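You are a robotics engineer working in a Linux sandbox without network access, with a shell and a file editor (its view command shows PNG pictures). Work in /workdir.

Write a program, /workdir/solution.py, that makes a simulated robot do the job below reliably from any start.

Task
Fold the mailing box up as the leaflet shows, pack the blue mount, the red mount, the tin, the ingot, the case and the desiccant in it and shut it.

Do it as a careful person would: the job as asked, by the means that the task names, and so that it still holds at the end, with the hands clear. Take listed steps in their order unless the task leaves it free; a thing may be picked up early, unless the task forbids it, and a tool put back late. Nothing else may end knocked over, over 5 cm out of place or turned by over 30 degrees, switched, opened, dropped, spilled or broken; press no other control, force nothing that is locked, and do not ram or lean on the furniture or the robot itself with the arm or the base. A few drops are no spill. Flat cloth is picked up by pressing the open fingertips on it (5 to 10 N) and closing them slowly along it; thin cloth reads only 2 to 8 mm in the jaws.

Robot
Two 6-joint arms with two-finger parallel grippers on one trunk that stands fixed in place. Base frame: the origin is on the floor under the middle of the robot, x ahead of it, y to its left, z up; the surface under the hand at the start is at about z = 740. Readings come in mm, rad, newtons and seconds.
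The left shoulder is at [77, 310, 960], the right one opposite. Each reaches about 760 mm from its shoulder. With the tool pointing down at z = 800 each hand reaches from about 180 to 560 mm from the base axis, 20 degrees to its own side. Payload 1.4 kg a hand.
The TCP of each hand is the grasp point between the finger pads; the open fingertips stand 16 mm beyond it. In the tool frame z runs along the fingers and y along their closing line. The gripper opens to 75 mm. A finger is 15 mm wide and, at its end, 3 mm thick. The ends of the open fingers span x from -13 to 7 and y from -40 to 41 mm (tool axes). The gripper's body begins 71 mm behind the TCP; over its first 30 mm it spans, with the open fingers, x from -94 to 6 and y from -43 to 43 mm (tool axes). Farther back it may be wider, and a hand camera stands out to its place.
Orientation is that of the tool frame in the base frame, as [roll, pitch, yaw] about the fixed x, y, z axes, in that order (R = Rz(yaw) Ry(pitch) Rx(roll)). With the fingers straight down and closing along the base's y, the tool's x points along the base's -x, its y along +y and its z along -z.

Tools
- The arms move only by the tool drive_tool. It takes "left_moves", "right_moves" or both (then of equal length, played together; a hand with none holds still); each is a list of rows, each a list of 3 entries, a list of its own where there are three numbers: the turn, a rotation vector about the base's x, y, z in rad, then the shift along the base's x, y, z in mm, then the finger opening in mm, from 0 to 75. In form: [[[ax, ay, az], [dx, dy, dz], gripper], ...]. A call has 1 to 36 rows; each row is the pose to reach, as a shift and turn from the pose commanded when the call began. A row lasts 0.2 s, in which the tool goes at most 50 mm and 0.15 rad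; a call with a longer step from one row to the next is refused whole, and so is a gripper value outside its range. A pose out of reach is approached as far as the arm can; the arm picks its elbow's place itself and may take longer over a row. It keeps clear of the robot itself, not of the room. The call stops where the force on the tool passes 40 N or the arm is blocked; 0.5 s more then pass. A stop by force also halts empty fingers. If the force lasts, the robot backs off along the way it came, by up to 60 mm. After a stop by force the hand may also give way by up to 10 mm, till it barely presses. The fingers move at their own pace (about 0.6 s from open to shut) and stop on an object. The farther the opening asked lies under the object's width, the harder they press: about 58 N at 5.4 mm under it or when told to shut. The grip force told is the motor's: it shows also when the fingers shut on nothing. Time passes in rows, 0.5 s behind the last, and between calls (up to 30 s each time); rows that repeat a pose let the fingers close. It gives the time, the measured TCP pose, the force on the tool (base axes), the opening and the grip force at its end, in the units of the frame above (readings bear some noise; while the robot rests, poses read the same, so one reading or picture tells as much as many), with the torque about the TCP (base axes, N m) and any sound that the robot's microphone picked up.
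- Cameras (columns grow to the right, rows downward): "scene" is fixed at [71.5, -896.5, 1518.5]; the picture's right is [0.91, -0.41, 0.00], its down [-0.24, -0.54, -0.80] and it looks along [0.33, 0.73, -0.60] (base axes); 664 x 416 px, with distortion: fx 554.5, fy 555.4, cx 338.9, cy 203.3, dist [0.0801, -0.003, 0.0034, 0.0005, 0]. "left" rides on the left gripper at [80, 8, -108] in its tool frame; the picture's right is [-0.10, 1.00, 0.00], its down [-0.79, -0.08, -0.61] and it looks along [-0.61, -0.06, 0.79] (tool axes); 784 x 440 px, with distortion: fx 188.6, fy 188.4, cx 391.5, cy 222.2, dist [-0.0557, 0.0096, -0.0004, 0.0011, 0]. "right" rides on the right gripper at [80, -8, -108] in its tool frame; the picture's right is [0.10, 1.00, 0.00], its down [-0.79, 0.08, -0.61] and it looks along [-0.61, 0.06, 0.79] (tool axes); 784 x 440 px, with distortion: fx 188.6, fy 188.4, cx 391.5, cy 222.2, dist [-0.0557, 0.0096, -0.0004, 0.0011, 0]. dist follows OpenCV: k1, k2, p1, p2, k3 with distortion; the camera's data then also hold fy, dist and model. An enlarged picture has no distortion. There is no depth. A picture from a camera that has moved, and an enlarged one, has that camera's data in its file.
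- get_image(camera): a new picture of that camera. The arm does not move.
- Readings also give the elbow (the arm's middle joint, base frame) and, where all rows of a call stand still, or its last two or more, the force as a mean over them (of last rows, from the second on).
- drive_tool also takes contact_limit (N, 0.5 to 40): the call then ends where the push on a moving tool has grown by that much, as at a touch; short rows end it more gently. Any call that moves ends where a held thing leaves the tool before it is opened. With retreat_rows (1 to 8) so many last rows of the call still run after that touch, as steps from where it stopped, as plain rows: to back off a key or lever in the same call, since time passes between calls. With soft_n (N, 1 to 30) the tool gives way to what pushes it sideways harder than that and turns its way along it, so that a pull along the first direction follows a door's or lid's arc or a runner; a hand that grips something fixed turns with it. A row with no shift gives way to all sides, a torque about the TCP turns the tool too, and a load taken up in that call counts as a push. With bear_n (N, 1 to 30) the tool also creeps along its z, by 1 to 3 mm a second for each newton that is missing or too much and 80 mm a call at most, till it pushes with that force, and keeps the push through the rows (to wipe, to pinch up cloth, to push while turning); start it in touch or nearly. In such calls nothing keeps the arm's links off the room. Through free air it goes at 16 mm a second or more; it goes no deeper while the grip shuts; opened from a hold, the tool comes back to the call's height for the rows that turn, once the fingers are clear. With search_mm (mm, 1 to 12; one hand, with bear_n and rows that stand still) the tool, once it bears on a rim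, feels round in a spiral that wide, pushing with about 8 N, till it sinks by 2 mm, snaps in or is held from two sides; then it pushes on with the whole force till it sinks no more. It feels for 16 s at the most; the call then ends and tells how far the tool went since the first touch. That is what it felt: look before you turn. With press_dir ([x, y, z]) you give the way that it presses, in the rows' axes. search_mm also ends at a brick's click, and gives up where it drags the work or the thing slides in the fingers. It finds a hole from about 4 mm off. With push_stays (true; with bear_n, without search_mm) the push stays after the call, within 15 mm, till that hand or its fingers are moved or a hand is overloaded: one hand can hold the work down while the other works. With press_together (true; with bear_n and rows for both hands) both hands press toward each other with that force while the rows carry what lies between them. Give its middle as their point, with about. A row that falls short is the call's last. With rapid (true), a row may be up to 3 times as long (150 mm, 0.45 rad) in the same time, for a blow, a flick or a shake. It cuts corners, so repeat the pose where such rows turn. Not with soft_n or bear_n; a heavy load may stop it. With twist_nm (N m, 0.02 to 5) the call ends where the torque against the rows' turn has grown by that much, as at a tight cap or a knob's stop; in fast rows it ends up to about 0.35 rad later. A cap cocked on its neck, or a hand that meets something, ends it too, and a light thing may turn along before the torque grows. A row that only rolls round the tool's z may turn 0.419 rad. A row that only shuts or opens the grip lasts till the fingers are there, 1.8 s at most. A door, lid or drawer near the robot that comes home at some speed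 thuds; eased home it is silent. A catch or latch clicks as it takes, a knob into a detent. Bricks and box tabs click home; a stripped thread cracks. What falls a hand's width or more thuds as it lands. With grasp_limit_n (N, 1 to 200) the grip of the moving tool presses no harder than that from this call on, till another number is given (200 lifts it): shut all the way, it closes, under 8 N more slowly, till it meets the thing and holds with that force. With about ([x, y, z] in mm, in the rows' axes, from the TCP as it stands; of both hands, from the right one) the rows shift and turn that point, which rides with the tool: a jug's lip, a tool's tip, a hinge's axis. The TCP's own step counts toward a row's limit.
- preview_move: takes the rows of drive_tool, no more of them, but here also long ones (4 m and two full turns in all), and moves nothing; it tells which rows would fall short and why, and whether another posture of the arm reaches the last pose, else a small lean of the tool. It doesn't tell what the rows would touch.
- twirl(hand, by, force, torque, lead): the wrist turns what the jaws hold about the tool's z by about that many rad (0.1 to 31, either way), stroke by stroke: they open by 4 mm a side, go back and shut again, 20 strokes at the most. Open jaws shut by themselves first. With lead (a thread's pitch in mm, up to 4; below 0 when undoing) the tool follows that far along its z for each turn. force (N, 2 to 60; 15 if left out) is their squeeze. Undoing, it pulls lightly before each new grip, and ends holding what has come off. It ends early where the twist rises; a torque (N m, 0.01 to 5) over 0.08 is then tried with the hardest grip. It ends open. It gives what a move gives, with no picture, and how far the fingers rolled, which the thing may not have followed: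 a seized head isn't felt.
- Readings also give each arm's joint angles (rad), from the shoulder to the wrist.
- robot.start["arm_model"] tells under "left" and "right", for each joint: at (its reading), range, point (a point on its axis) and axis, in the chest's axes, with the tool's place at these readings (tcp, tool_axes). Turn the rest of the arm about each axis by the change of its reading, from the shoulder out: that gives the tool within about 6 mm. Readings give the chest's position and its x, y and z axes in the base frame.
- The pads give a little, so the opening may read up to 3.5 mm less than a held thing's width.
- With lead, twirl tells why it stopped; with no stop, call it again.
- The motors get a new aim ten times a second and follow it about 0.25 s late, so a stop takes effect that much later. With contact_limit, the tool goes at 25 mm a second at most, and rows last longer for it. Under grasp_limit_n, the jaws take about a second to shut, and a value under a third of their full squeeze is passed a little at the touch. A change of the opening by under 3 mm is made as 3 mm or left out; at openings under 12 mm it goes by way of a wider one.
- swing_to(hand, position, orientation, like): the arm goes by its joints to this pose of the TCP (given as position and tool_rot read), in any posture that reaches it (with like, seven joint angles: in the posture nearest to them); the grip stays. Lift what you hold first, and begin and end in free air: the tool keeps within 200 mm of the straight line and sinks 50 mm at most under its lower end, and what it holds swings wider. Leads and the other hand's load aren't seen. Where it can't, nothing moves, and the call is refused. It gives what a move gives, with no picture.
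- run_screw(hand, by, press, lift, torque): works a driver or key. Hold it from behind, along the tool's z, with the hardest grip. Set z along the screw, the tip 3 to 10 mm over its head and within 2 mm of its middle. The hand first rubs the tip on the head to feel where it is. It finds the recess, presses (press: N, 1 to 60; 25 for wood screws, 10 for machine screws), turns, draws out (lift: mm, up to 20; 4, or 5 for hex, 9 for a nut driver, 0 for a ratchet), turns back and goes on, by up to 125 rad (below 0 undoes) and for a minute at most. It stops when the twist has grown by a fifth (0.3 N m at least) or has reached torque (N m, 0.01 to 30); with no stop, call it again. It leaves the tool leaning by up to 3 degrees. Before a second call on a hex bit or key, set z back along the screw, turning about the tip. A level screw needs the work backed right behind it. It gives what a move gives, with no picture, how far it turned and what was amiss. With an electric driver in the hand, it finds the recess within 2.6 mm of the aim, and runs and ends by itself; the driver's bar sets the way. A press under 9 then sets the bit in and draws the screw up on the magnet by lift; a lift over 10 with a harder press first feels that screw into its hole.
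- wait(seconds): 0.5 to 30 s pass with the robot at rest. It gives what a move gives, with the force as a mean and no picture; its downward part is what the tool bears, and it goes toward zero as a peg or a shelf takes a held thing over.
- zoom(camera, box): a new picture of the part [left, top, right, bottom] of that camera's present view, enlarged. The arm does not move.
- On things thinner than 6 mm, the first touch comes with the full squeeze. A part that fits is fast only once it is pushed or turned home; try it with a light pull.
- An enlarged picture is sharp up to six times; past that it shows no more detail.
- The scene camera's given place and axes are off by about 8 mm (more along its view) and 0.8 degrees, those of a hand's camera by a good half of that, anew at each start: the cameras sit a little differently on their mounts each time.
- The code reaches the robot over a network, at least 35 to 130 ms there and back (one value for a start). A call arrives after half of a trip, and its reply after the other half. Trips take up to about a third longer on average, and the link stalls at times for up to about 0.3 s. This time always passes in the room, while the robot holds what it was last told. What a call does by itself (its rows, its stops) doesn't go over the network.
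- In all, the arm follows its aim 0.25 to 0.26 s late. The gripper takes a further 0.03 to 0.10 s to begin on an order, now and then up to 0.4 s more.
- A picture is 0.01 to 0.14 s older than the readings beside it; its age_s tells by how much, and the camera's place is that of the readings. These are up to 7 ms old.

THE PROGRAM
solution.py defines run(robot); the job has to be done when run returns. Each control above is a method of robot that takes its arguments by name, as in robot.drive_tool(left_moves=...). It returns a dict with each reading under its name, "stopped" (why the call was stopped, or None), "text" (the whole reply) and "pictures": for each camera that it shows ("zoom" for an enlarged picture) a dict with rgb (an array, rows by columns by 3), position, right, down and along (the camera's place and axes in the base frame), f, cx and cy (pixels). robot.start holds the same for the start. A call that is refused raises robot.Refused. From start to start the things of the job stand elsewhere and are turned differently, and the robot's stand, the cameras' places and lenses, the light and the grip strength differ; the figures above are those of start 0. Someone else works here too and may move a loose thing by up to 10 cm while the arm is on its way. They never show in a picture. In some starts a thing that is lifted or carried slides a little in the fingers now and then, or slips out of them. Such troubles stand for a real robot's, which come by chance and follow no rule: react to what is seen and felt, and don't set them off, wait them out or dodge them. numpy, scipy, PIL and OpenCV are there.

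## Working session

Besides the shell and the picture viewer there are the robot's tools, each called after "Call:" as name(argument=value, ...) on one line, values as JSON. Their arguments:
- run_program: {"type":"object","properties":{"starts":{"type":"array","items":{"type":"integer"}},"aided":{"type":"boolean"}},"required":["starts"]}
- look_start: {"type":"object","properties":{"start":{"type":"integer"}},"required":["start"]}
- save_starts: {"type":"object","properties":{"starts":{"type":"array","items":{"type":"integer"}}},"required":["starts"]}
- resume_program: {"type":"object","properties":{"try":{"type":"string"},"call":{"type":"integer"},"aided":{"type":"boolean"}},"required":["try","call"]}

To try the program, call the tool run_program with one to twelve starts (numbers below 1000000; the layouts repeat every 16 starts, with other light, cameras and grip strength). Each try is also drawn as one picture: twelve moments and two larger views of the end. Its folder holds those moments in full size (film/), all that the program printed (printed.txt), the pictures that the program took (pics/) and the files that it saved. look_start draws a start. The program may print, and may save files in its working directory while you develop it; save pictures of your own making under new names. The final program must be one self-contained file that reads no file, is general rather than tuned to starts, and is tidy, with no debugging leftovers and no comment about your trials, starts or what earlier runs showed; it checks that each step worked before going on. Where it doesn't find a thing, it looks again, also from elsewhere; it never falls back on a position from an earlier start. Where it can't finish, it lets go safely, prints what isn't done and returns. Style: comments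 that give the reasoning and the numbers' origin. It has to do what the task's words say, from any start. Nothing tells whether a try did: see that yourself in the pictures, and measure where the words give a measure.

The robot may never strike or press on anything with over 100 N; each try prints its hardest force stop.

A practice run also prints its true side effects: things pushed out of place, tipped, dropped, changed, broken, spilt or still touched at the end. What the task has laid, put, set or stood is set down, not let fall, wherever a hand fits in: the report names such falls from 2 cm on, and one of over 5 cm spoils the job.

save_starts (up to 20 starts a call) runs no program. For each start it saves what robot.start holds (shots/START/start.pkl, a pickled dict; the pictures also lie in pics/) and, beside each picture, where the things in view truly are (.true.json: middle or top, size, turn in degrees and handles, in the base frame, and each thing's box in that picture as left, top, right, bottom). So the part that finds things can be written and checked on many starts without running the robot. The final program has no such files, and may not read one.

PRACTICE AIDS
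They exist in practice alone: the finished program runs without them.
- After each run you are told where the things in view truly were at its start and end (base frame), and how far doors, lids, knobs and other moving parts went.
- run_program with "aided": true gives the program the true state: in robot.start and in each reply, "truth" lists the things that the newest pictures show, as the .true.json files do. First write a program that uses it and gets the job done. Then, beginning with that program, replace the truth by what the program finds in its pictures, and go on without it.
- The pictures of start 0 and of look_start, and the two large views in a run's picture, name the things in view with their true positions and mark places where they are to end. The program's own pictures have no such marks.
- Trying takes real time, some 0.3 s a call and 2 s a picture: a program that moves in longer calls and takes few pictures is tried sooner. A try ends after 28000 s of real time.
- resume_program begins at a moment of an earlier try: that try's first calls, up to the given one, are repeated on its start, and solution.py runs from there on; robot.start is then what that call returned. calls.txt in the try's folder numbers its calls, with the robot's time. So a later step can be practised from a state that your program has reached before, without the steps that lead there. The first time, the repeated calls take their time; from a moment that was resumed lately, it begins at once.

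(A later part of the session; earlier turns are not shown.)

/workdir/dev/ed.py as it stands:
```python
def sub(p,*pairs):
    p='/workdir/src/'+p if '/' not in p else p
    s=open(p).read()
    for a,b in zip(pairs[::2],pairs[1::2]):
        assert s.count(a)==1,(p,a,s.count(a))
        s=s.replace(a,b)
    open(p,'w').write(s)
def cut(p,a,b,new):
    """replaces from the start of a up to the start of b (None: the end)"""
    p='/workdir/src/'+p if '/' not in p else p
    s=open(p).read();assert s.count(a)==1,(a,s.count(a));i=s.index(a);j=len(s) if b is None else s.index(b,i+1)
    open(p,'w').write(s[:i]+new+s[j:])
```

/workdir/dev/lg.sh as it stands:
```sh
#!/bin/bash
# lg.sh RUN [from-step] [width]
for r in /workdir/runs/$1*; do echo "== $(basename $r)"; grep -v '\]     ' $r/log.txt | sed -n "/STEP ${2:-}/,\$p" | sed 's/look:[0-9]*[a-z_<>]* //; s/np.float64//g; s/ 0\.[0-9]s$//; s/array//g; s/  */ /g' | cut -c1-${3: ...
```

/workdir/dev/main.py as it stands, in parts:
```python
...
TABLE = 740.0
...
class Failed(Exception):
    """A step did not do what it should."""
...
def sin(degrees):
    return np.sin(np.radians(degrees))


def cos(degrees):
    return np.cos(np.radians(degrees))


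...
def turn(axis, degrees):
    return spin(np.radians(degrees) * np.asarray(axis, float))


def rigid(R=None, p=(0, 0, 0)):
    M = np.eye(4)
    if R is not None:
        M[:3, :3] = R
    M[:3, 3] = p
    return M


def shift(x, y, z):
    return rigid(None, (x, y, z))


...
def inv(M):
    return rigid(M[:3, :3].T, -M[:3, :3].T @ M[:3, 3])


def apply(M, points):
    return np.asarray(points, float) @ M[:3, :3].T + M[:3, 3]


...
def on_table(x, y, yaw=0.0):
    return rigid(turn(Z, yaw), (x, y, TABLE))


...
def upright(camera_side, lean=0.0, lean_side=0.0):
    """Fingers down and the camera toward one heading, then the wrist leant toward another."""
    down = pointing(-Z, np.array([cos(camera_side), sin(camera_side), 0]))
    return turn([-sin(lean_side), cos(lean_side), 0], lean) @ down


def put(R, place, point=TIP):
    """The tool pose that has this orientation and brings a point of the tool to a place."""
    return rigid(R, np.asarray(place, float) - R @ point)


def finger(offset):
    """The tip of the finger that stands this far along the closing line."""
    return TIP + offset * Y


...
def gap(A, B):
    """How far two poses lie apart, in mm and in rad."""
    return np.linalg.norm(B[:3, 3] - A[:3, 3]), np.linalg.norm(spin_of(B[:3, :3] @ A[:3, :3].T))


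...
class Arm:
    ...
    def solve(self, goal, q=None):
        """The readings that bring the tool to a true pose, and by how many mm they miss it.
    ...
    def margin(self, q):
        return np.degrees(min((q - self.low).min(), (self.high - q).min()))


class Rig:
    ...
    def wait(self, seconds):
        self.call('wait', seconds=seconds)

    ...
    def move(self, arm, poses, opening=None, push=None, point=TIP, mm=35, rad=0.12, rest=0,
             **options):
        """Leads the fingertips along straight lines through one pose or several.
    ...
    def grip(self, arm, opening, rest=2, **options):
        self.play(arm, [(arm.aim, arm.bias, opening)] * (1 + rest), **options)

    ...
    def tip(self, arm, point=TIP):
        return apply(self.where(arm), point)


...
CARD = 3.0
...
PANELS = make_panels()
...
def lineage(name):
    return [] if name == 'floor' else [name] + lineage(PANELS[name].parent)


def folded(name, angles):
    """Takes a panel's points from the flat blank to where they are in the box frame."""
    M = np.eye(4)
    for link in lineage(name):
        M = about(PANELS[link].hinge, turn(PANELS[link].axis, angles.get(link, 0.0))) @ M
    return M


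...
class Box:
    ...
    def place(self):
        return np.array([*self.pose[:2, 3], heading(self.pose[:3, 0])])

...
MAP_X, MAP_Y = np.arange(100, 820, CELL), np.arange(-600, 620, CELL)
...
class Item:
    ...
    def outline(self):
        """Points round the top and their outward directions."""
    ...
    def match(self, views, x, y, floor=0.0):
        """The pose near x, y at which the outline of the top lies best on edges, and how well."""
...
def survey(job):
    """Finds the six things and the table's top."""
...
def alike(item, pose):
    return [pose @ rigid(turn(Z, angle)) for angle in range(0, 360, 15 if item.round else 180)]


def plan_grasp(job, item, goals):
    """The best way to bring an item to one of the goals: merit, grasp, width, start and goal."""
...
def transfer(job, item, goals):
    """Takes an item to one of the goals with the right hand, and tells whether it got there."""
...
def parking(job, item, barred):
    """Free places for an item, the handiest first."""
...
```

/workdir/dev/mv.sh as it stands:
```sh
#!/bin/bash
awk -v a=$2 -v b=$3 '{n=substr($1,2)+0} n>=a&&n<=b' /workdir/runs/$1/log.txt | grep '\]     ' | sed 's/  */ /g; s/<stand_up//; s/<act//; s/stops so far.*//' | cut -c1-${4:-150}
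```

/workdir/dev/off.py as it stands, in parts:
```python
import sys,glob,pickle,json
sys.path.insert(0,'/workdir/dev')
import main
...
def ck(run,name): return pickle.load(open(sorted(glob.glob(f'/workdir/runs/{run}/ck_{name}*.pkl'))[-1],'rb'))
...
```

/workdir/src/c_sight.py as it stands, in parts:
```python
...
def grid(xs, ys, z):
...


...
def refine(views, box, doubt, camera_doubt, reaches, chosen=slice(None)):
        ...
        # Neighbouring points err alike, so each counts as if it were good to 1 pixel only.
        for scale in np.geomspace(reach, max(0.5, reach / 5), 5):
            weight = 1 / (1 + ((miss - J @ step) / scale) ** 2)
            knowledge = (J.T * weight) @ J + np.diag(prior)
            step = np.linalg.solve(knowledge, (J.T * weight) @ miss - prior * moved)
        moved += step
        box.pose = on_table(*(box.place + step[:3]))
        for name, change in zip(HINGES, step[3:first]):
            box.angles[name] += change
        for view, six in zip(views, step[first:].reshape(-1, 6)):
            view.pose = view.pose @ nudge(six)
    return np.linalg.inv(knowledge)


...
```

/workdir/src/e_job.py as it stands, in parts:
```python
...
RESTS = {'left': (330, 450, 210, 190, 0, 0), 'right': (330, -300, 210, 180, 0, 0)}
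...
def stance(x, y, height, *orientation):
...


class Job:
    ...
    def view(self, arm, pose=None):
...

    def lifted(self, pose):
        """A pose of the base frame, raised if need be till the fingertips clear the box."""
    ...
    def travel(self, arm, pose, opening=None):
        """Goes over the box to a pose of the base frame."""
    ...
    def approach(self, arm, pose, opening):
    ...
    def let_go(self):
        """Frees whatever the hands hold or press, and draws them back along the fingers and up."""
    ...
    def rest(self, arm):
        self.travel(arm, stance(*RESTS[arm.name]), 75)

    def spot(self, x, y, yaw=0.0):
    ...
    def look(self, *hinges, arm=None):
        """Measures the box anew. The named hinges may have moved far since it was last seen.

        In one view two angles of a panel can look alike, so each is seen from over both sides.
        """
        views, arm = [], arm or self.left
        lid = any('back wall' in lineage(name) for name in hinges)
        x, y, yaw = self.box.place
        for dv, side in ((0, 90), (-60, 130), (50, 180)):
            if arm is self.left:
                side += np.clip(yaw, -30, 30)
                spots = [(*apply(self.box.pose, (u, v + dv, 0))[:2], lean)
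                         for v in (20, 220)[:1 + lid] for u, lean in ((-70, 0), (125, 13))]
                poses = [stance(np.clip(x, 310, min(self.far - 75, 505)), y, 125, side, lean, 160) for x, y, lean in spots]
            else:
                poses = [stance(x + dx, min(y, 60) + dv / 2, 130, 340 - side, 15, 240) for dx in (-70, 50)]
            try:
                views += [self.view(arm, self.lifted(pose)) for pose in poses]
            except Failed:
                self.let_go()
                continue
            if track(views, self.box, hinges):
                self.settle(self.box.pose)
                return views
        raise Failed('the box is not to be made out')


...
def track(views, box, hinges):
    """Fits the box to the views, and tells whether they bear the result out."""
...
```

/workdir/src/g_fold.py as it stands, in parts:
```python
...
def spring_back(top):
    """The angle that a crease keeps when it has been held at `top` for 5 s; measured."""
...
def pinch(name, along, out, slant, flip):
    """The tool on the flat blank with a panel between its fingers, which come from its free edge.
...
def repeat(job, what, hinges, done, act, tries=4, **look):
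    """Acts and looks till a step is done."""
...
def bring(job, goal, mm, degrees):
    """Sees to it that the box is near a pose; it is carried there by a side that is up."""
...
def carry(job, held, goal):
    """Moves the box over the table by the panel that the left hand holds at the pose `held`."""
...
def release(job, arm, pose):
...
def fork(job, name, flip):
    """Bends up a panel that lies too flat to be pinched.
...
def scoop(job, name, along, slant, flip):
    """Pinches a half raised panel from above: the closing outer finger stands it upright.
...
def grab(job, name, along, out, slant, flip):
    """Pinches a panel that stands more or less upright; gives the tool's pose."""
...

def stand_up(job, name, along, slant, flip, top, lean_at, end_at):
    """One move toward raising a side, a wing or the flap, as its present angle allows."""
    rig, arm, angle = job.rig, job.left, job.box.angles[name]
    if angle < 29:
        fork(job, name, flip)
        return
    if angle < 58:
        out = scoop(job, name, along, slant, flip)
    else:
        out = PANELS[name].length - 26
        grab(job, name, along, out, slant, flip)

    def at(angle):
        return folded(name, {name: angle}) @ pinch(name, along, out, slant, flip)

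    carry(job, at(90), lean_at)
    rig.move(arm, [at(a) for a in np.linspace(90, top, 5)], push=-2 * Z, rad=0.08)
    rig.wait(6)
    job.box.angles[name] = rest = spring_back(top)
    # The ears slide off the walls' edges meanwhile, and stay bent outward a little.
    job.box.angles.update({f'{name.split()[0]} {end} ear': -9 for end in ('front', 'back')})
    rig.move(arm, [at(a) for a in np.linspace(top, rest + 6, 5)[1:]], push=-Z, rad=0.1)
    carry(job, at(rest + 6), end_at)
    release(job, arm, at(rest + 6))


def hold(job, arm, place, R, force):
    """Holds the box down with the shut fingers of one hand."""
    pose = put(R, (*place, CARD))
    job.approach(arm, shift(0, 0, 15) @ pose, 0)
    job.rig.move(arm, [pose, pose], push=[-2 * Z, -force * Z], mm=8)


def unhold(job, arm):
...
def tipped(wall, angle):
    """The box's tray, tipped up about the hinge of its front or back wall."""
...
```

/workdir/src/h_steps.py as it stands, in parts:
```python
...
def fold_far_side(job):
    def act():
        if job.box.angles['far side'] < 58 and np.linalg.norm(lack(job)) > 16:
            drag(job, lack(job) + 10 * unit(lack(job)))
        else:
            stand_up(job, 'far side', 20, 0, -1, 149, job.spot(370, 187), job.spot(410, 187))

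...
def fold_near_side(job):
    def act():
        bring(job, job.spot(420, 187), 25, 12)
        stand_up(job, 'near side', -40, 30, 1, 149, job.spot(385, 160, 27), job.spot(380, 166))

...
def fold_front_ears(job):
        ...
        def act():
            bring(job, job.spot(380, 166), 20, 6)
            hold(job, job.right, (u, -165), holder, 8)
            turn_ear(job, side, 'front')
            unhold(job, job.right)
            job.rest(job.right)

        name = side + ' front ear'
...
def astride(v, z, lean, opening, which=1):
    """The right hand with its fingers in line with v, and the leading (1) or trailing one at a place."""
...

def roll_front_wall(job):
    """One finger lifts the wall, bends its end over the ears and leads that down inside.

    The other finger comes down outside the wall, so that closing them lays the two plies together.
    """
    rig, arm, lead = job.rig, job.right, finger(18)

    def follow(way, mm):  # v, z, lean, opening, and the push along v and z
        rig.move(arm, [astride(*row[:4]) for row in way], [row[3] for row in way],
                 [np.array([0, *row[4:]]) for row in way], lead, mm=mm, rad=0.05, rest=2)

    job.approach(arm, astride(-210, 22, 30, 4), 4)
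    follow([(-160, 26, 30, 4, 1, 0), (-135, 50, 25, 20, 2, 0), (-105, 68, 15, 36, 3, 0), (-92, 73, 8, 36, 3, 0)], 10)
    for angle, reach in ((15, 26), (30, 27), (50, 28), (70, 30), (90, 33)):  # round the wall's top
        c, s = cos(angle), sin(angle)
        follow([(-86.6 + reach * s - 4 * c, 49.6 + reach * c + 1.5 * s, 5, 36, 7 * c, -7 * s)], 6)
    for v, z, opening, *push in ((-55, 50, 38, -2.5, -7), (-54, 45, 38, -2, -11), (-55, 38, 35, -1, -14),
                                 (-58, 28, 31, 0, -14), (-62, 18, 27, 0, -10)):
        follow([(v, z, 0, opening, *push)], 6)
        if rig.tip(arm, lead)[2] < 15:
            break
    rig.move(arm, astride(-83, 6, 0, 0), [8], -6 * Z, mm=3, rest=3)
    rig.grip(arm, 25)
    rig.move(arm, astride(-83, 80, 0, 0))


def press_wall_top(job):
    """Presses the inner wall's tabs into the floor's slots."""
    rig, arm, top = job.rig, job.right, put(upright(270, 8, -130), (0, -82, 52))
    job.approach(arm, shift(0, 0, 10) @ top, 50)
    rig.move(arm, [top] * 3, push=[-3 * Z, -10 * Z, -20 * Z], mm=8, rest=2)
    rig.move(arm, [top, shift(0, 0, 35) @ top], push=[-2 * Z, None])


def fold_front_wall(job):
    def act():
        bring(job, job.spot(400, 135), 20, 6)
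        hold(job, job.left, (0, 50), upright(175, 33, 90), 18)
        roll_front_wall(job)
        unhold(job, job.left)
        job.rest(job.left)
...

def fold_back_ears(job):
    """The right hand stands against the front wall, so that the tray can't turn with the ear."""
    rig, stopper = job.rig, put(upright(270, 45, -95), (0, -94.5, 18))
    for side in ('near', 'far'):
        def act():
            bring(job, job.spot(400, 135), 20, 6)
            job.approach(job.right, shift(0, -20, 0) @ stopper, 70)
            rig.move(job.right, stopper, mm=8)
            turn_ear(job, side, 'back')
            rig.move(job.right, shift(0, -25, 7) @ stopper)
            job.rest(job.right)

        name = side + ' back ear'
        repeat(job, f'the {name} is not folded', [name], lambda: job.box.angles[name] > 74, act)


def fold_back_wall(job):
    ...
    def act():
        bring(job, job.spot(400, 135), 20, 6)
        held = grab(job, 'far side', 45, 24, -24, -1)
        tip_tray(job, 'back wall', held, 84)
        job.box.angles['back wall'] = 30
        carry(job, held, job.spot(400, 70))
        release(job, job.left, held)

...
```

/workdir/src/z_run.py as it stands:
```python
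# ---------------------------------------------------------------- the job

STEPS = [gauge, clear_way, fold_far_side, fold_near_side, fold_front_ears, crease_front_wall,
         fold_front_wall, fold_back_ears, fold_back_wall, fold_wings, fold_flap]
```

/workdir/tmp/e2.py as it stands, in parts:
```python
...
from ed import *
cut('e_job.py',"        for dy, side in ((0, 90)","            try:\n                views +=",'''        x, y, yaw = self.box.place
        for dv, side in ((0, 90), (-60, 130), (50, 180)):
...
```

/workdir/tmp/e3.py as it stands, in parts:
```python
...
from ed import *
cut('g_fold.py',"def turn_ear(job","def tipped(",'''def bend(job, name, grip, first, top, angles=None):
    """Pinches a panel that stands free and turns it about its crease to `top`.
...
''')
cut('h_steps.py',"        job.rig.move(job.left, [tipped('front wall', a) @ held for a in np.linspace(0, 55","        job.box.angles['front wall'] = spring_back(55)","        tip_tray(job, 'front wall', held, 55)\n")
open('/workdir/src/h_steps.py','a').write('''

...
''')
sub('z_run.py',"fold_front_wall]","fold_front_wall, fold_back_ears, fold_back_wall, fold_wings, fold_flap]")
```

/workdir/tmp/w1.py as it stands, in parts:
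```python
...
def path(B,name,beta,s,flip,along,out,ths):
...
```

```bash
cd /workdir && cat > tmp/e1.py <<'EOF'
import sys;sys.path.insert(0,'/workdir/dev')
from ed import *
sub('c_sight.py',"            box.angles[name] += change\n","            box.angles[name] = np.clip(box.angles[name] + change, *PANELS[name].span)\n")
sub('e_job.py',"""        self.travel(arm, stance(*RESTS[arm.name]), 75)
""","""        pose = stance(*RESTS[arm.name])
        if gap(arm.pose(), pose)[0] > 25:
            self.travel(arm, pose, 75)
""")
cut('e_job.py',"        views, arm = [], arm or self.left","            if track(views","""        views, arm = [], arm or self.left
        spots = [(-70, 20, 0, 0), (125, 20, 0, 13)]  # u, v, the camera's turn and the lean
        if arm is self.right:
            spots = [(-70, -10, 160, 10), (50, -10, 160, 15)]
        elif any('back wall' in lineage(name) for name in hinges):
            spots += [(-40, 170, 80, 0), (125, 250, 0, 13)]
        for dv, side in ((0, 90), (-60, 130), (50, 110)):
            side += np.clip(self.box.place[2], -30, 30)
            try:
                self.rest(self.right if arm is self.left else self.left)
                for u, v, more, lean in spots:
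                    x, y, _ = apply(self.box.pose, (u, v + dv, 0))
                    x, back = np.clip(x, 310, min(self.far - 75, 505)), 160 if arm is self.left else 240
                    views.append(self.view(arm, self.lifted(stance(x, y, 125, side + more, lean, back))))
            except Failed:
                self.let_go()
                continue
""")
cut('g_fold.py',"def stand_up(","def hold(",'''def stand_up(job, side, along, slant, flip, lean_at, end_at):
    """One move toward raising a side, as its present angle allows.

    It is leant far inward at the box pose `lean_at`, since it springs back by 60 degrees.
    """
    rig, arm, name = job.rig, job.left, side + ' side'
    if job.box.angles[name] < 29:
        fork(job, name, flip)
        return
    if job.box.angles[name] < 58:
        out = scoop(job, name, along, slant, flip)
    else:
        out = PANELS[name].length - 26
        grab(job, name, along, out, slant, flip)

    def at(angle):
        return folded(name, {name: angle}) @ pinch(name, along, out, slant, flip)

    top = 149
    carry(job, at(90), lean_at)
    rig.move(arm, [at(a) for a in np.linspace(90, top, 5)], push=-2 * Z, rad=0.08)
    rig.wait(6)
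    rest = spring_back(top)
    # The ears slide off the walls' edges meanwhile, and stay bent outward a little.
    job.box.angles.update({name: rest, side + ' front ear': -9, side + ' back ear': -9})
    rig.move(arm, [at(a) for a in np.linspace(top, rest + 6, 5)[1:]], push=-Z, rad=0.1)
    carry(job, at(rest + 6), end_at)
    release(job, arm, at(rest + 6))


''')
sub('h_steps.py',"stand_up(job, 'far side', 20, 0, -1, 149, job","stand_up(job, 'far', 20, 0, -1, job",
 "stand_up(job, 'near side', -40, 30, 1, 149, job","stand_up(job, 'near', -40, 30, 1, job",
 "            unhold(job, job.right)\n            job.rest(job.right)\n","            unhold(job, job.right)\n",
 "            rig.move(job.right, shift(0, -25, 7) @ stopper)\n            job.rest(job.right)\n","            rig.move(job.right, shift(0, -25, 7) @ stopper)\n",
"""        held = grab(job, 'far side', 45, 24, -24, -1)
        tip_tray""","""        held = grab(job, 'near side', 35, 24, -18, 1)
        carry(job, held, job.spot(400, 95, 10))
        tip_tray""","carry(job, held, job.spot(400, 70))","carry(job, held, job.spot(405, 70))")
cut('h_steps.py',"def roll_front_wall(","def fold_back_ears(",'''def roll_front_wall(job):
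    """One finger lifts the wall, bends its end over the ears and leads that down inside.

    It keeps near the free edge: on a short lever it would push the wall so hard that the ears
    swing in under the inner wall. The other finger comes down outside, so that closing the two
    lays the plies together.
    """
    rig, arm = job.rig, job.right

    def touch(wall, top, inner, out):
        """The v and z of a fingertip that lies on the inner wall's back, `out` from its crease."""
        M = folded('inner wall', {'front wall': wall, 'wall top': top, 'inner wall': inner})
        return apply(M, (0, -141.3 - out, 0))[1:] - (2.5 * max(sin(wall + top + inner), 0), 0)

    def follow(way, mm):  # v, z, lean, opening, and the push along v and z
        rig.move(arm, [astride(*row[:4]) for row in way], [row[3] for row in way],
                 [np.array([0, *row[4:]]) for row in way], finger(way[-1][3] / 2), mm=mm, rad=0.05, rest=2)

    wall, top = job.box.angles['front wall'], max(job.box.angles['wall top'], 0)
    way = [(*touch(wall - 8 + t * (96 - wall), top + 5 * t, top / 6 + 4 * t, 22 + 9 * t),
            30 - 22 * t, 4 + 42 * t, 3 * t, 0) for t in np.linspace(0, 1, 5)]
    job.approach(arm, astride(way[0][0] - 45, way[0][1], 30, 4), 4)
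    follow(way, 10)
    for angle in (12, 25, 42, 60, 78):  # round the wall's top
        if angle > top:
            follow([(*touch(91, angle, 11, 31), 5, 46, 5 * cos(angle + 18), -5.5 * sin(angle + 18))], 6)
    for v, z, *push in ((-50, 43, -0.5, -7), (-52, 36, -0.5, -11), (-57, 28, 0, -13), (-62, 18, 0, -11)):
        follow([(v, z, 0, v + 94, *push)], 6)
        if rig.tip(arm)[2] < 15:
            break
    if rig.tip(arm)[2] > 27:
        raise Failed('the inner wall does not go down')
    rig.move(arm, astride(-83, 6, 0, 0), [8], -6 * Z, mm=3, rest=3)
    rig.grip(arm, 25)
    rig.move(arm, astride(-83, 80, 0, 0))


def press_wall_top(job, u):
    """Presses the inner wall's tabs into the floor's slots."""
    rig, arm, top = job.rig, job.right, put(upright(270, 8, -130), (u, -82, 52))
    job.approach(arm, shift(0, 0, 10) @ top, 50)
    rig.move(arm, [top] * 3, push=[-3 * Z, -10 * Z, -20 * Z], mm=8, rest=2)
    rig.move(arm, [top, shift(0, 0, 35) @ top], push=[-2 * Z, None])


def fold_front_wall(job):
    rig, angles = job.rig, job.box.angles

    def act():
        if job.box.angles['front wall'] < 80:
            bring(job, job.spot(400, 135), 20, 6)
            hold(job, job.left, (0, 50), upright(175, 33, 90), 18)
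            try:
                roll_front_wall(job)
            except Failed:
                job.box.angles.update({'front wall': 48, 'wall top': 50, 'inner wall': 8})
                raise
            unhold(job, job.left)
            job.rest(job.left)
            job.box.angles.update({'front wall': 90, 'wall top': 81, 'inner wall': 99, 'near side': 89,
                                   'far side': 89, 'near front ear': 90, 'far front ear': 90})
        for u in (0, -50, 50):  # the middle, then each of the two tabs
            if rig.heard.count('click') < 2:
                press_wall_top(job, u)

    rig.heard = ''
    repeat(job, 'the front wall has not clicked home', ['front wall'],
           lambda: 'click' in rig.heard and job.box.angles['front wall'] > 80, act)


''')
sub('h_steps.py',"    rig, angles = job.rig, job.box.angles\n","    rig = job.rig\n")
open('/workdir/src/h_steps.py','a').write('''

def inside(job, item):
    """Whether an item stands where neither the walls nor the lid's wings and flap will meet it."""
    rim = np.c_[item.outline()[0], np.zeros(36)]
    u, v, _ = apply(inv(job.box.pose) @ item.pose, rim).T
    return np.abs(u).max() < 83 and v.min() > -63 and v.max() < 76


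def pack_item(job, item):
    """Brings an item to its slot, by way of a handier place if it can't be taken well for that."""
    def best(choices):
        return max(((plan_grasp(job, item, goals)[0], goals) for goals in choices), key=lambda pair: pair[0])

    u, v, yaw = item.slot
    for _ in range(8):
        slot = job.box.pose @ rigid(turn(Z, yaw), (u, v, CARD))
        merit, goals = best([alike(item, slot)])
        barred = grid(MAP_X, MAP_Y, TABLE)[..., 1] > job.box.pose[1, 3] - 175
        other, places = best([[], *parking(job, item, barred)]) if merit < 9 else (-np.inf, [])
        if other > merit + 4:
            if not transfer(job, item, places):
                survey(job)
            continue
        if transfer(job, item, goals):
            pose, quality = item.match(job.look(arm=job.right), *slot[:2, 3], CARD)
            say('PLACED', item.name, apply(inv(job.box.pose), pose[:3, 3]), quality, merit)
            item.pose = pose
            item.packed = quality > 0.4 and inside(job, item)
            if item.packed:
                return
        survey(job)
    raise Failed(f'the {item.name} is not packed')


def pack(job):
    bring(job, job.spot(403, 45), 20, 7)
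    job.look(arm=job.right)
    for item in job.items:
        if not item.packed:
            pack_item(job, item)
''')
sub('z_run.py',"fold_flap]","fold_flap, pack]")
EOF
python3 tmp/e1.py && python3 dev/build.py && cat > dev/cfg.py <<'EOF'
FILM=['roll_front_wall']
TOL=2
NEXT='shut'
def steps(m,S,first): return S[first:]
EOF
cat > tmp/w2.py <<'EOF'
import sys;sys.path.insert(0,'/workdir/dev')
from off import *
job=ck('072_start7','pack')[0];arm=job.left
for B in ((400,135,0),(415,150,-6),(385,120,6),(400,95,10),(405,70,0)):
  for sl in (-10,-18,-24):
    H=folded('near side',{'near side':90})@pinch('near side',35,24,sl,1);B_=on_table(*B)
    o=[]
    for P in (H@shift(0,0,-55),H):
        q,m=arm.solve(B_@P);o+=[round(m),round(arm.margin(q))]
    for a in (20,40,60,84):
        q,m=arm.solve(B_@tipped('back wall',a)@H,q);o+=[round(m),round(arm.margin(q))]
    print(B,sl,o)
EOF
python3 tmp/w2.py
```

```text
(400, 135, 0) -10 [0, 36, 0, 48, 0, 43, 0, 36, 0, 18, 20, 1]
(400, 135, 0) -18 [0, 29, 0, 41, 0, 47, 0, 38, 0, 26, 11, 1]
(400, 135, 0) -24 [0, 24, 0, 36, 0, 49, 0, 40, 0, 31, 4, 1]
(415, 150, -6) -10 [0, 38, 0, 50, 0, 44, 0, 27, 0, 3, 31, 1]
(415, 150, -6) -18 [0, 33, 0, 46, 0, 48, 0, 33, 0, 11, 22, 1]
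(415, 150, -6) -24 [0, 29, 0, 42, 0, 50, 0, 37, 0, 17, 15, 1]
(385, 120, 6) -10 [0, 33, 0, 45, 0, 42, 0, 30, 0, 25, 9, 1]
(385, 120, 6) -18 [0, 26, 0, 38, 0, 48, 0, 34, 0, 26, 0, 2]
(385, 120, 6) -24 [0, 20, 0, 32, 0, 48, 0, 37, 0, 28, 0, 13]
(400, 95, 10) -10 [0, 29, 0, 40, 0, 49, 0, 33, 0, 22, 0, 15]
(400, 95, 10) -18 [0, 20, 0, 31, 0, 50, 0, 38, 0, 25, 0, 22]
(400, 95, 10) -24 [0, 13, 0, 24, 0, 44, 0, 43, 0, 28, 0, 22]
(405, 70, 0) -10 [0, 29, 0, 41, 0, 53, 0, 40, 0, 34, 1, 1]
(405, 70, 0) -18 [0, 21, 0, 33, 0, 49, 0, 44, 0, 35, 0, 14]
(405, 70, 0) -24 [0, 15, 0, 26, 0, 44, 0, 48, 0, 37, 0, 23]
```

Call:
resume_program(try="071_start14", call=373, aided=true)

```text
start 14: the program ran to its end; ended at 1457 s after 474 calls; force stops 2, the hardest at 40 N; side effects: none; picture: runs/073_start14/film.png
truly, at the start (base frame, mm): mailing box middle [496.0, 235.0, 741.0], turned -31.0 degrees; blue mount middle [510.0, -25.0, 749.0], turned -134.0 degrees; mailing box inside top [496.0, 236.0, 743.0], turned -31.0 degrees; red mount middle [560.0, -333.0, 749.0], turned 117.0 degrees; tin middle [453.0, -270.0, 750.0], turned -53.0 degrees; ingot middle [656.0, -184.0, 748.0], turned 14.0 degrees; case middle [621.0, -110.0, 749.0], turned 127.0 degrees; desiccant middle [366.0, -188.0, 751.0], turned 14.0 degrees; mailing box left front ear middle [335.0, 199.0, 741.0], turned to -0.0 degrees (shut 90.0, open 0.0); mailing box inner wall middle [412.0, 93.0, 741.0], turned to 0.0 degrees (shut 90.0, open 0.0); mailing box wall top middle [425.0, 116.0, 741.0], turned to -0.0 degrees (shut 90.0, open 0.0); mailing box front wall middle [439.0, 139.0, 741.0], turned to -0.0 degrees (shut 90.0, open 0.0); mailing box left side middle [392.0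, 296.0, 741.0], turned to 0.0 degrees (shut 90.0, open 0.0); mailing box right front ear middle [542.0, 77.0, 741.0], turned to -0.0 degrees (shut 90.0, open 0.0); mailing box right side middle [600.0, 173.0, 741.0], turned to 0.0 degrees (shut 90.0, open 0.0); mailing box left back ear middle [448.0, 391.0, 741.0], turned to 0.0 degrees (shut 90.0, open 0.0)
truly, at the end (base frame, mm): mailing box middle [401.0, 45.0, 741.0], turned 1.0 degrees; blue mount middle [455.0, 89.0, 752.0], turned -133.0 degrees; mailing box inside top [401.0, 47.0, 743.0], turned 1.0 degrees; red mount middle [395.0, 85.0, 752.0], turned 149.0 degrees; tin middle [350.0, 85.0, 753.0], turned -68.0 degrees; ingot middle [452.0, 14.0, 751.0], turned 92.0 degrees; case middle [406.0, 20.0, 752.0], turned 91.0 degrees; desiccant middle [366.0, -188.0, 751.0], turned 14.0 degrees; mailing box right side middle [498.0, 47.0, 766.0], turned to 88.7 degrees (shut 90.0, open 0.0); mailing box right back ear middle [470.0, 133.0, 766.0], turned to 83.4 degrees (shut 90.0, open 0.0); mailing box wall top middle [402.0, -38.0, 790.0], turned to 80.8 degrees (shut 90.0, open 0.0); mailing box lid flap middle [397.0, 322.0, 858.0], turned to 52.8 degrees (shut 90.0, open 0.0); mailing box inner wall middle [402.0, -34.0, 767.0], turned to 98.2 degrees (shut 90.0, open 0.0); mailing box right front ear middle [470.0, -37.0, 766.0], turned to 89.6 degrees (shut 90.0, open 0.0); mailing box back wall middle [400.0, 153.0, 753.0], turned to 28.5 degrees (shut 90.0, open 0.0); mailing box front wall middle [402.0, -42.0, 766.0], turned to 89.5 degrees (shut 90.0, open 0.0)
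truly, parts that move: mailing box left front ear turns from 90 (shut) to 0 (open) degrees: -0 at the start, -19.8 to 145.7 on the way, 89.6 at the end; mailing box inner wall turns from 90 (shut) to 0 (open) degrees: 0 at the start, 0 to 106.2 on the way, 98.2 at the end; mailing box wall top turns from 90 (shut) to 0 (open) degrees: -0 at the start, -0.1 to 98.2 on the way, 80.8 at the end; mailing box front wall turns from 90 (shut) to 0 (open) degrees: -0 at the start, -0.6 to 91.8 on the way, 89.5 at the end; mailing box left side turns from 90 (shut) to 0 (open) degrees: 0 at the start, 0 to 144.9 on the way, 90.1 at the end; mailing box right front ear turns from 90 (shut) to 0 (open) degrees: -0 at the start, -11 to 145.7 on the way, 89.6 at the end; mailing box right side turns from 90 (shut) to 0 (open) degrees: 0 at the start, 0 to 139.8 on the way, 88.7 at the end; mailing box left back ear turns from 90 (shut) to 0 (open) degrees: 0 at the start, -20.2 to 143.1 on the way, 84.8 at the end
```

```bash
cd /workdir && bash dev/lg.sh 073 '' 200; bash dev/mv.sh 073_start14 377 412 190 | sed 's/near //g; s/follow:[0-9]*<roll_front_wall//'
```

```text
== 073_start14
[373 673s] STEP fold_front_wall cpu 1
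[418 734s] LOOK True [401.4 136.2 0.6] moved [ 1.6 -1.1 -0.1] err [ 2.4 -0.8 -0.4] ev [305.4 337. ] {'front wall': (91, 89.5)}
[418 734s] STEP fold_back_ears cpu 2
[438 781s] LOOK True [394.9 129.9 -1.7] moved [-6.5 -6.4 -2.3] err [1.9 0.9 0.3] ev [289.6 319. ] {'near back ear': (81, 83.4)}
[458 823s] LOOK True [404.8 126.1 -0. ] moved [ 9.9 -3.7 1.7] err [ 2.8 1.1 -0. ] ev [301.6 337. ] {'far back ear': (79, 84.2)}
[458 823s] STEP fold_back_wall cpu 3
[481 862s] LOOK True [407.3 88. 2.5] moved [ 2.3 18. 2.5] err [2.3 2. 0.5] ev [800.1 880. ] {'back wall': (12, 13.9), 'far back ear': (79, 83.7)} 2.1s
[494 879s] LOOK True [401.2 130.9 0.1] moved [ 1.2 -4.1 0.1] err [2.2 0.9 0.1] ev [281.4 324. ] {'far back ear': (79, 83.7)}
[518 919s] LOOK True [405.5 75.5 1.3] moved [0.5 5.5 1.3] err [1.5 1.5 0.3] ev [814.9 893. ] {'back wall': (32, 33.5), 'near back ear': (81, 85.8), 'far back ear': (79, 83.7)} 1.9s
[518 919s] STEP fold_wings cpu 8
[539 962s] LOOK True [409.6 73.2 1.8] moved [ 4. -2.3 0.4] err [ 0.6 1.2 -0.2] ev [783.5 854. ] {'back wall': (31, 32.4), 'near wing': (58, 57.4), 'near back ear': (80, 85.6), 'far back ear': (79, 83.
[553 980s] LOOK True [406. 42.7 13.2] moved [1. 2.7 0.2] err [2. 0.7 0.2] ev [313.2 355. ] {'near back ear': (80, 85.6), 'far back ear': (79, 83.6)}
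[574 1018s] LOOK True [412.2 43.3 14.4] moved [6.3 0.7 1.2] err [2.2 1.3 0.4] ev [703.1 783. ] {'back wall': (28, 30.6), 'near wing': (90, 89.7), 'near back ear': (80, 85.3), 'far back ear': (79, 83.5
[596 1060s] LOOK True [413.1 42.2 14.3] moved [ 0.9 -1.2 -0.1] err [3.1 2.2 0.3] ev [680.3 758. ] {'back wall': (28, 29.6), 'near back ear': (80, 85.1), 'far wing': (55, 53.4), 'far back ear': (79, 83
[618 1110s] LOOK True [412.3 38.9 13.7] moved [-0.9 -3.3 -0.6] err [2.3 1.9 0.7] ev [679.4 744. ] {'back wall': (26, 28.1), 'near back ear': (80, 84.8), 'far wing': (90, 88.6), 'far back ear': (79, 83
[618 1110s] STEP fold_flap cpu 20
[639 1152s] LOOK True [415.3 38.1 14. ] moved [ 3.1 -0.8 0.3] err [2.3 3.1 0. ] ev [656.8 725. ] {'back wall': (27, 28.4), 'flap': (52, 52.8), 'near back ear': (80, 84.7), 'far back ear': (79, 83.4)} 
[639 1152s] STEP pack cpu 23
[653 1173s] LOOK True [404. 46.3 0.9] moved [1. 1.3 0.9] err [ 3. 1.3 -0.1] ev [318.9 338. ] {'near back ear': (80, 84.8), 'far back ear': (79, 83.4)}
[660 1185s] LOOK True [405.7 49.1 0.9] moved [ 1.7 2.7 -0. ] err [ 4.7 4.1 -0.1] ev [334. 377.] {'near back ear': (80, 84.8), 'far back ear': (79, 83.4)}
[665 1195s] SPY True [('blue', ([3., 4.]))]
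[676 1210s] TRANSFER blue mount True [457. 93.9 743. ]
[683 1218s] LOOK True [404. 49.7 0.9] moved [-1.7 0.6 0. ] err [ 3. 4.7 -0.1] ev [258.2 303. ] {'near back ear': (80, 84.8), 'far back ear': (79, 83.4)}
[683 1218s] PLACED blue mount [53.7 43.3 3. ] 0.8810906410217285 14.566900887622648
[688 1227s] SPY True [('red ', ([6., 6.]))]
[699 1245s] TRANSFER red mount True [403.3 93.7 743. ]
[706 1254s] LOOK True [402.9 48.8 1. ] moved [-1.1 -0.9 0. ] err [ 1.9 3.8 -0. ] ev [290.6 334. ] {'near back ear': (80, 84.8), 'far back ear': (79, 83.4)}
[706 1254s] PLACED red mount [-7. 39.1 3. ] 0.933564715915256 16.392598597424453
[711 1263s] SPY True [('tin', ([2., 4.]))]
[722 1278s] TRANSFER tin True [350.2 89.9 743. ]
[729 1288s] LOOK True [404.1 49.4 1. ] moved [1.2 0.7 0.1] err [3.1 4.4 0. ] ev [287.2 330. ] {'near back ear': (80, 84.8), 'far back ear': (79, 83.4)}
[729 1288s] PLACED tin [-50.2 40.4 3. ] 0.6829194265698629 14.254597178306614
[734 1297s] SPY True [('ingo', ([3., 6.]), -2)]
[745 1314s] TRANSFER ingot True [456.6 24.3 743. ]
[752 1321s] LOOK True [403.7 48.9 0.9] moved [-0.4 -0.5 -0.1] err [ 2.7 3.9 -0.1] ev [280.2 326. ] {'near back ear': (80, 84.8), 'far back ear': (79, 83.4)}
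[752 1321s] PLACED ingot [ 49.3 -33.4 3. ] 0.8659214708540175 9.591138952463828
[777 1361s] SURVEY ('blue', ([2. , 4.9])) ('red ', ([0.3, 2.7])) ('tin', ([3.2, 3.9])) ('ingo', ([1.6, 2.3]), 0) ('case', ([2., 4.]), 2) ('desi', ([3., 3.]))
[777 1361s] SPY False [('case', ([2., 4.]), 2)]
[777 1361s] TRANSFER case False [611. -94. 740.]
[796 1390s] SURVEY ('blue', ([2. , 4.9])) ('red ', ([0.3, 2.7])) ('tin', ([3.2, 3.9])) ('ingo', ([1.6, 2.3]), 0) ('case', ([1., 4.]), -2) ('desi', ([2., 3.]))
[801 1403s] SPY True [('case', ([1., 5.]), -2)]
[811 1417s] TRANSFER case True [ 469. -138. 740.]
[817 1426s] SPY True [('case', ([2., 3.]), -1)]
[828 1440s] TRANSFER case True [407.1 24.9 743. ]
[828 1440s] LETGO a pose is out of the right arm's reach view:838 travel:853
[834 1445s] LETGO a pose is out of the right arm's reach view:838 travel:853
[846 1457s] LOOK False [403.7 48.9 0.9] moved [0. 0. 0.] err [ 2.7 3.9 -0.1] ev [257.7 360. ] {'near back ear': (80, 84.8), 'far back ear': (79, 83.4)}
[846 1457s] FAILED Failed('the box is not to be made out') run:81 pack:1716 pack_item:1701 look:910
[377 682s] roll_front_wall:1578 r tip [ 2.8 -210.3 83.1] lag [ 2.6 -4.4 2.5] o 5.0 F [-0.2, 0.2, 4.7] m 60 
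[378 682s] film {'front wall': 25.4, 'wall top': 1.3, 'side': 85.1, 'back ear': -7.5, 'far side': 82.0} [400.0, 136.0, 741.0] 1.0
[379 683s] roll_front_wall:1578 r tip [ 1.9 -209.8 29.7] lag [ 1.7 -3.8 1.9] o 5.0 F [-2.8, -0.5, 3.7] m 61 
[380 683s] film {'front wall': 25.4, 'wall top': 1.3, 'side': 85.1, 'back ear': -7.5, 'far side': 82.0} [400.0, 136.0, 741.0] 1.0
[381 687s]  r tip [ 1.5 -103.8 87. ] lag [1.1 6.6 3.1] o 45.5 F [-1.5, -2.3, 0.1] m 38 
[382 687s] film {'front wall': 88.7, 'wall top': 6.1, 'inner wall': 5.3, 'side': 84.2, 'front ear': 89.4, 'back ear': -7.5, 'far front ear': 89.3} [400.0, 136.0, 741.0] 1.0
[383 689s]  r tip [ 0.2 -91.2 86.1] lag [-0.1 7. 3.1] o 45.5 F [-2.8, -5.7, 1.3] m 32 
[384 689s] film {'front wall': 91.1, 'wall top': 12.8, 'inner wall': 10.5, 'side': 84.0, 'front ear': 98.3, 'back ear': -7.5, 'far front ear': 94.9} [400.0, 136.0, 741.0] 1.0
[385 690s]  r tip [ 0.1 -86.9 83.1] lag [-0.2 3.5 3.9] o 45.5 F [-2.4, -4.9, 3.8] m 31 
[386 690s] film {'front wall': 91.8, 'wall top': 17.3, 'inner wall': 12.8, 'side': 83.7, 'front ear': 105.9, 'back ear': -7.5, 'far front ear': 100.0} [400.0, 136.0, 741.0] 1.
[387 692s]  r tip [ 0.3 -77.7 75.1] lag [0. 3.8 3.3] o 45.5 F [-2.2, -3.0, 4.3] m 30 
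[388 692s] film {'front wall': 91.8, 'wall top': 33.8, 'inner wall': 13.2, 'side': 83.5, 'front ear': 105.8, 'back ear': -7.5, 'far front ear': 100.1} [400.0, 136.0, 741.0] 1.
[389 694s]  r tip [ 0.9 -72.7 66.7] lag [0.6 1.9 4.9] o 45.5 F [-2.2, -2.6, 5.0] m 31 
[390 694s] film {'front wall': 91.7, 'wall top': 48.6, 'inner wall': 14.6, 'side': 83.4, 'front ear': 104.0, 'back ear': -7.5, 'far front ear': 99.4} [400.0, 136.0, 741.0] 1.0
[391 696s]  r tip [ 2.3 -72. 55.7] lag [ 2. -0.8 5.4] o 45.9 F [0.0, -0.7, 6.5] m 32 
[392 696s] film {'front wall': 91.1, 'wall top': 62.3, 'inner wall': 16.5, 'side': 84.1, 'front ear': 98.7, 'back ear': -7.5, 'far front ear': 98.8} [400.0, 136.0, 741.0] 1.0
[393 697s]  r tip [ 0.7 -73. 36.5] lag [ 0.7 -1. -6.5] o 42.9 F [-1.2, -1.9, 4.2] m 27 
[394 697s] film {'front wall': 90.3, 'wall top': 96.7, 'inner wall': 15.8, 'side': 90.4, 'front ear': 93.3, 'back ear': -7.5, 'far front ear': 93.3} [400.0, 136.0, 741.0] 1.0
[395 699s]  r tip [ 0.8 -77.1 25.5] lag [ 0.7 -4.1 -10.6] o 42.9 F [0.4, 0.6, 5.5] m 28 
[396 699s] film {'front wall': 90.6, 'wall top': 98.2, 'inner wall': 36.2, 'side': 90.5, 'front ear': 92.2, 'back ear': -7.5, 'far front ear': 92.2} [400.0, 136.0, 741.0] 1.0
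[397 700s]  r tip [ -2.3 -78.8 3. ] lag [ -2.3 -3.4 -25. ] o 37.3 F [3.7, 4.3, 4.5] m 30 
[398 700s] film {'front wall': 90.4, 'wall top': 97.7, 'inner wall': 57.3, 'side': 90.5, 'front ear': 90.8, 'back ear': -7.5, 'far front ear': 90.8} [400.0, 136.0, 741.0] 1.0
[399 703s] roll_front_wall:1589 r tip [ -2.6 -81.9 2.5] lag [-2.6 1.1 -3.5] o 8.9 F [-7.1, -6.0, 5.0] m 34 
[400 703s] film {'front wall': 89.8, 'wall top': 74.1, 'inner wall': 106.2, 'side': 88.5, 'front ear': 89.6, 'back ear': -7.5, 'far front ear': 89.6} [400.0, 136.0, 741.0] 1.0
[401 705s] roll_front_wall:1590 r tip [ -2.9 -87.5 2.8] lag [-2.9 -4.5 -3.2] o 25.1 F [-2.2, -1.3, 4.8] m 33 
[402 705s] film {'front wall': 89.5, 'wall top': 77.3, 'inner wall': 101.6, 'side': 88.6, 'front ear': 89.6, 'back ear': -7.5, 'far front ear': 89.6} [400.0, 136.0, 741.0] 1.0
[403 706s] roll_front_wall:1591 r tip [ 0.3 -83.1 76.4] lag [ 0.3 -0.1 -3.6] o 25.1 F [10.8, 12.2, -0.5] m 21 
[404 706s] film {'front wall': 89.5, 'wall top': 78.2, 'inner wall': 100.7, 'side': 88.6, 'front ear': 89.6, 'back ear': -7.5, 'far front ear': 89.6} [400.0, 136.0, 741.0] 1.0
[405 708s] unhold:1453 l tip [-3.6 53.4 28.8] lag [-1.8 -0.6 -1.5] o 0.0 F [-6.2, -1.7, 0.9] m 54 
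[406 709s] rest:877 l tip [-3.2 53.8 78. ] lag [-1.5 -0.2 -2.5] o 0.0 F [-3.1, -0.6, -3.0] m 44 
[407 712s] rest:877 l tip [-66.2 312. 206.5] lag [-0.3 -1.6 -3.5] o 74.9 F [-0.4, 0.1, -2.8] m 13 
[408 715s] press_wall_top:1597 r tip [ 0.2 -85.1 74.6] lag [ 0.2 -3.1 -4. ] o 50.2 F [-4.5, -3.6, -0.7] m 27 
[409 716s] press_wall_top:1597 r tip [ 1.7 -83.7 64.2] lag [ 1.7 -1.7 2.2] o 50.2 F [2.2, 1.4, 0.7] m 30 
[410 719s] press_wall_top:1598 r tip [ -4.1 -84.9 49.5] lag [-4.1 -2.9 -2.5] o 49.8 F [1.9, 0.7, 19.0] m 30 heard: click, click 
[411 720s] press_wall_top:1599 r tip [ -0.7 -84.6 80.4] lag [-0.7 -2.6 -6.6] o 50.2 F [-0.8, 0.0, -2.4] m 25 
[412 725s] rest:877<look r tip [ -72.3 -435. 208.4] lag [ 3. 1.4 -1.6] o 74.9 F [6.4, 1.3, 1.6] m 14 
```

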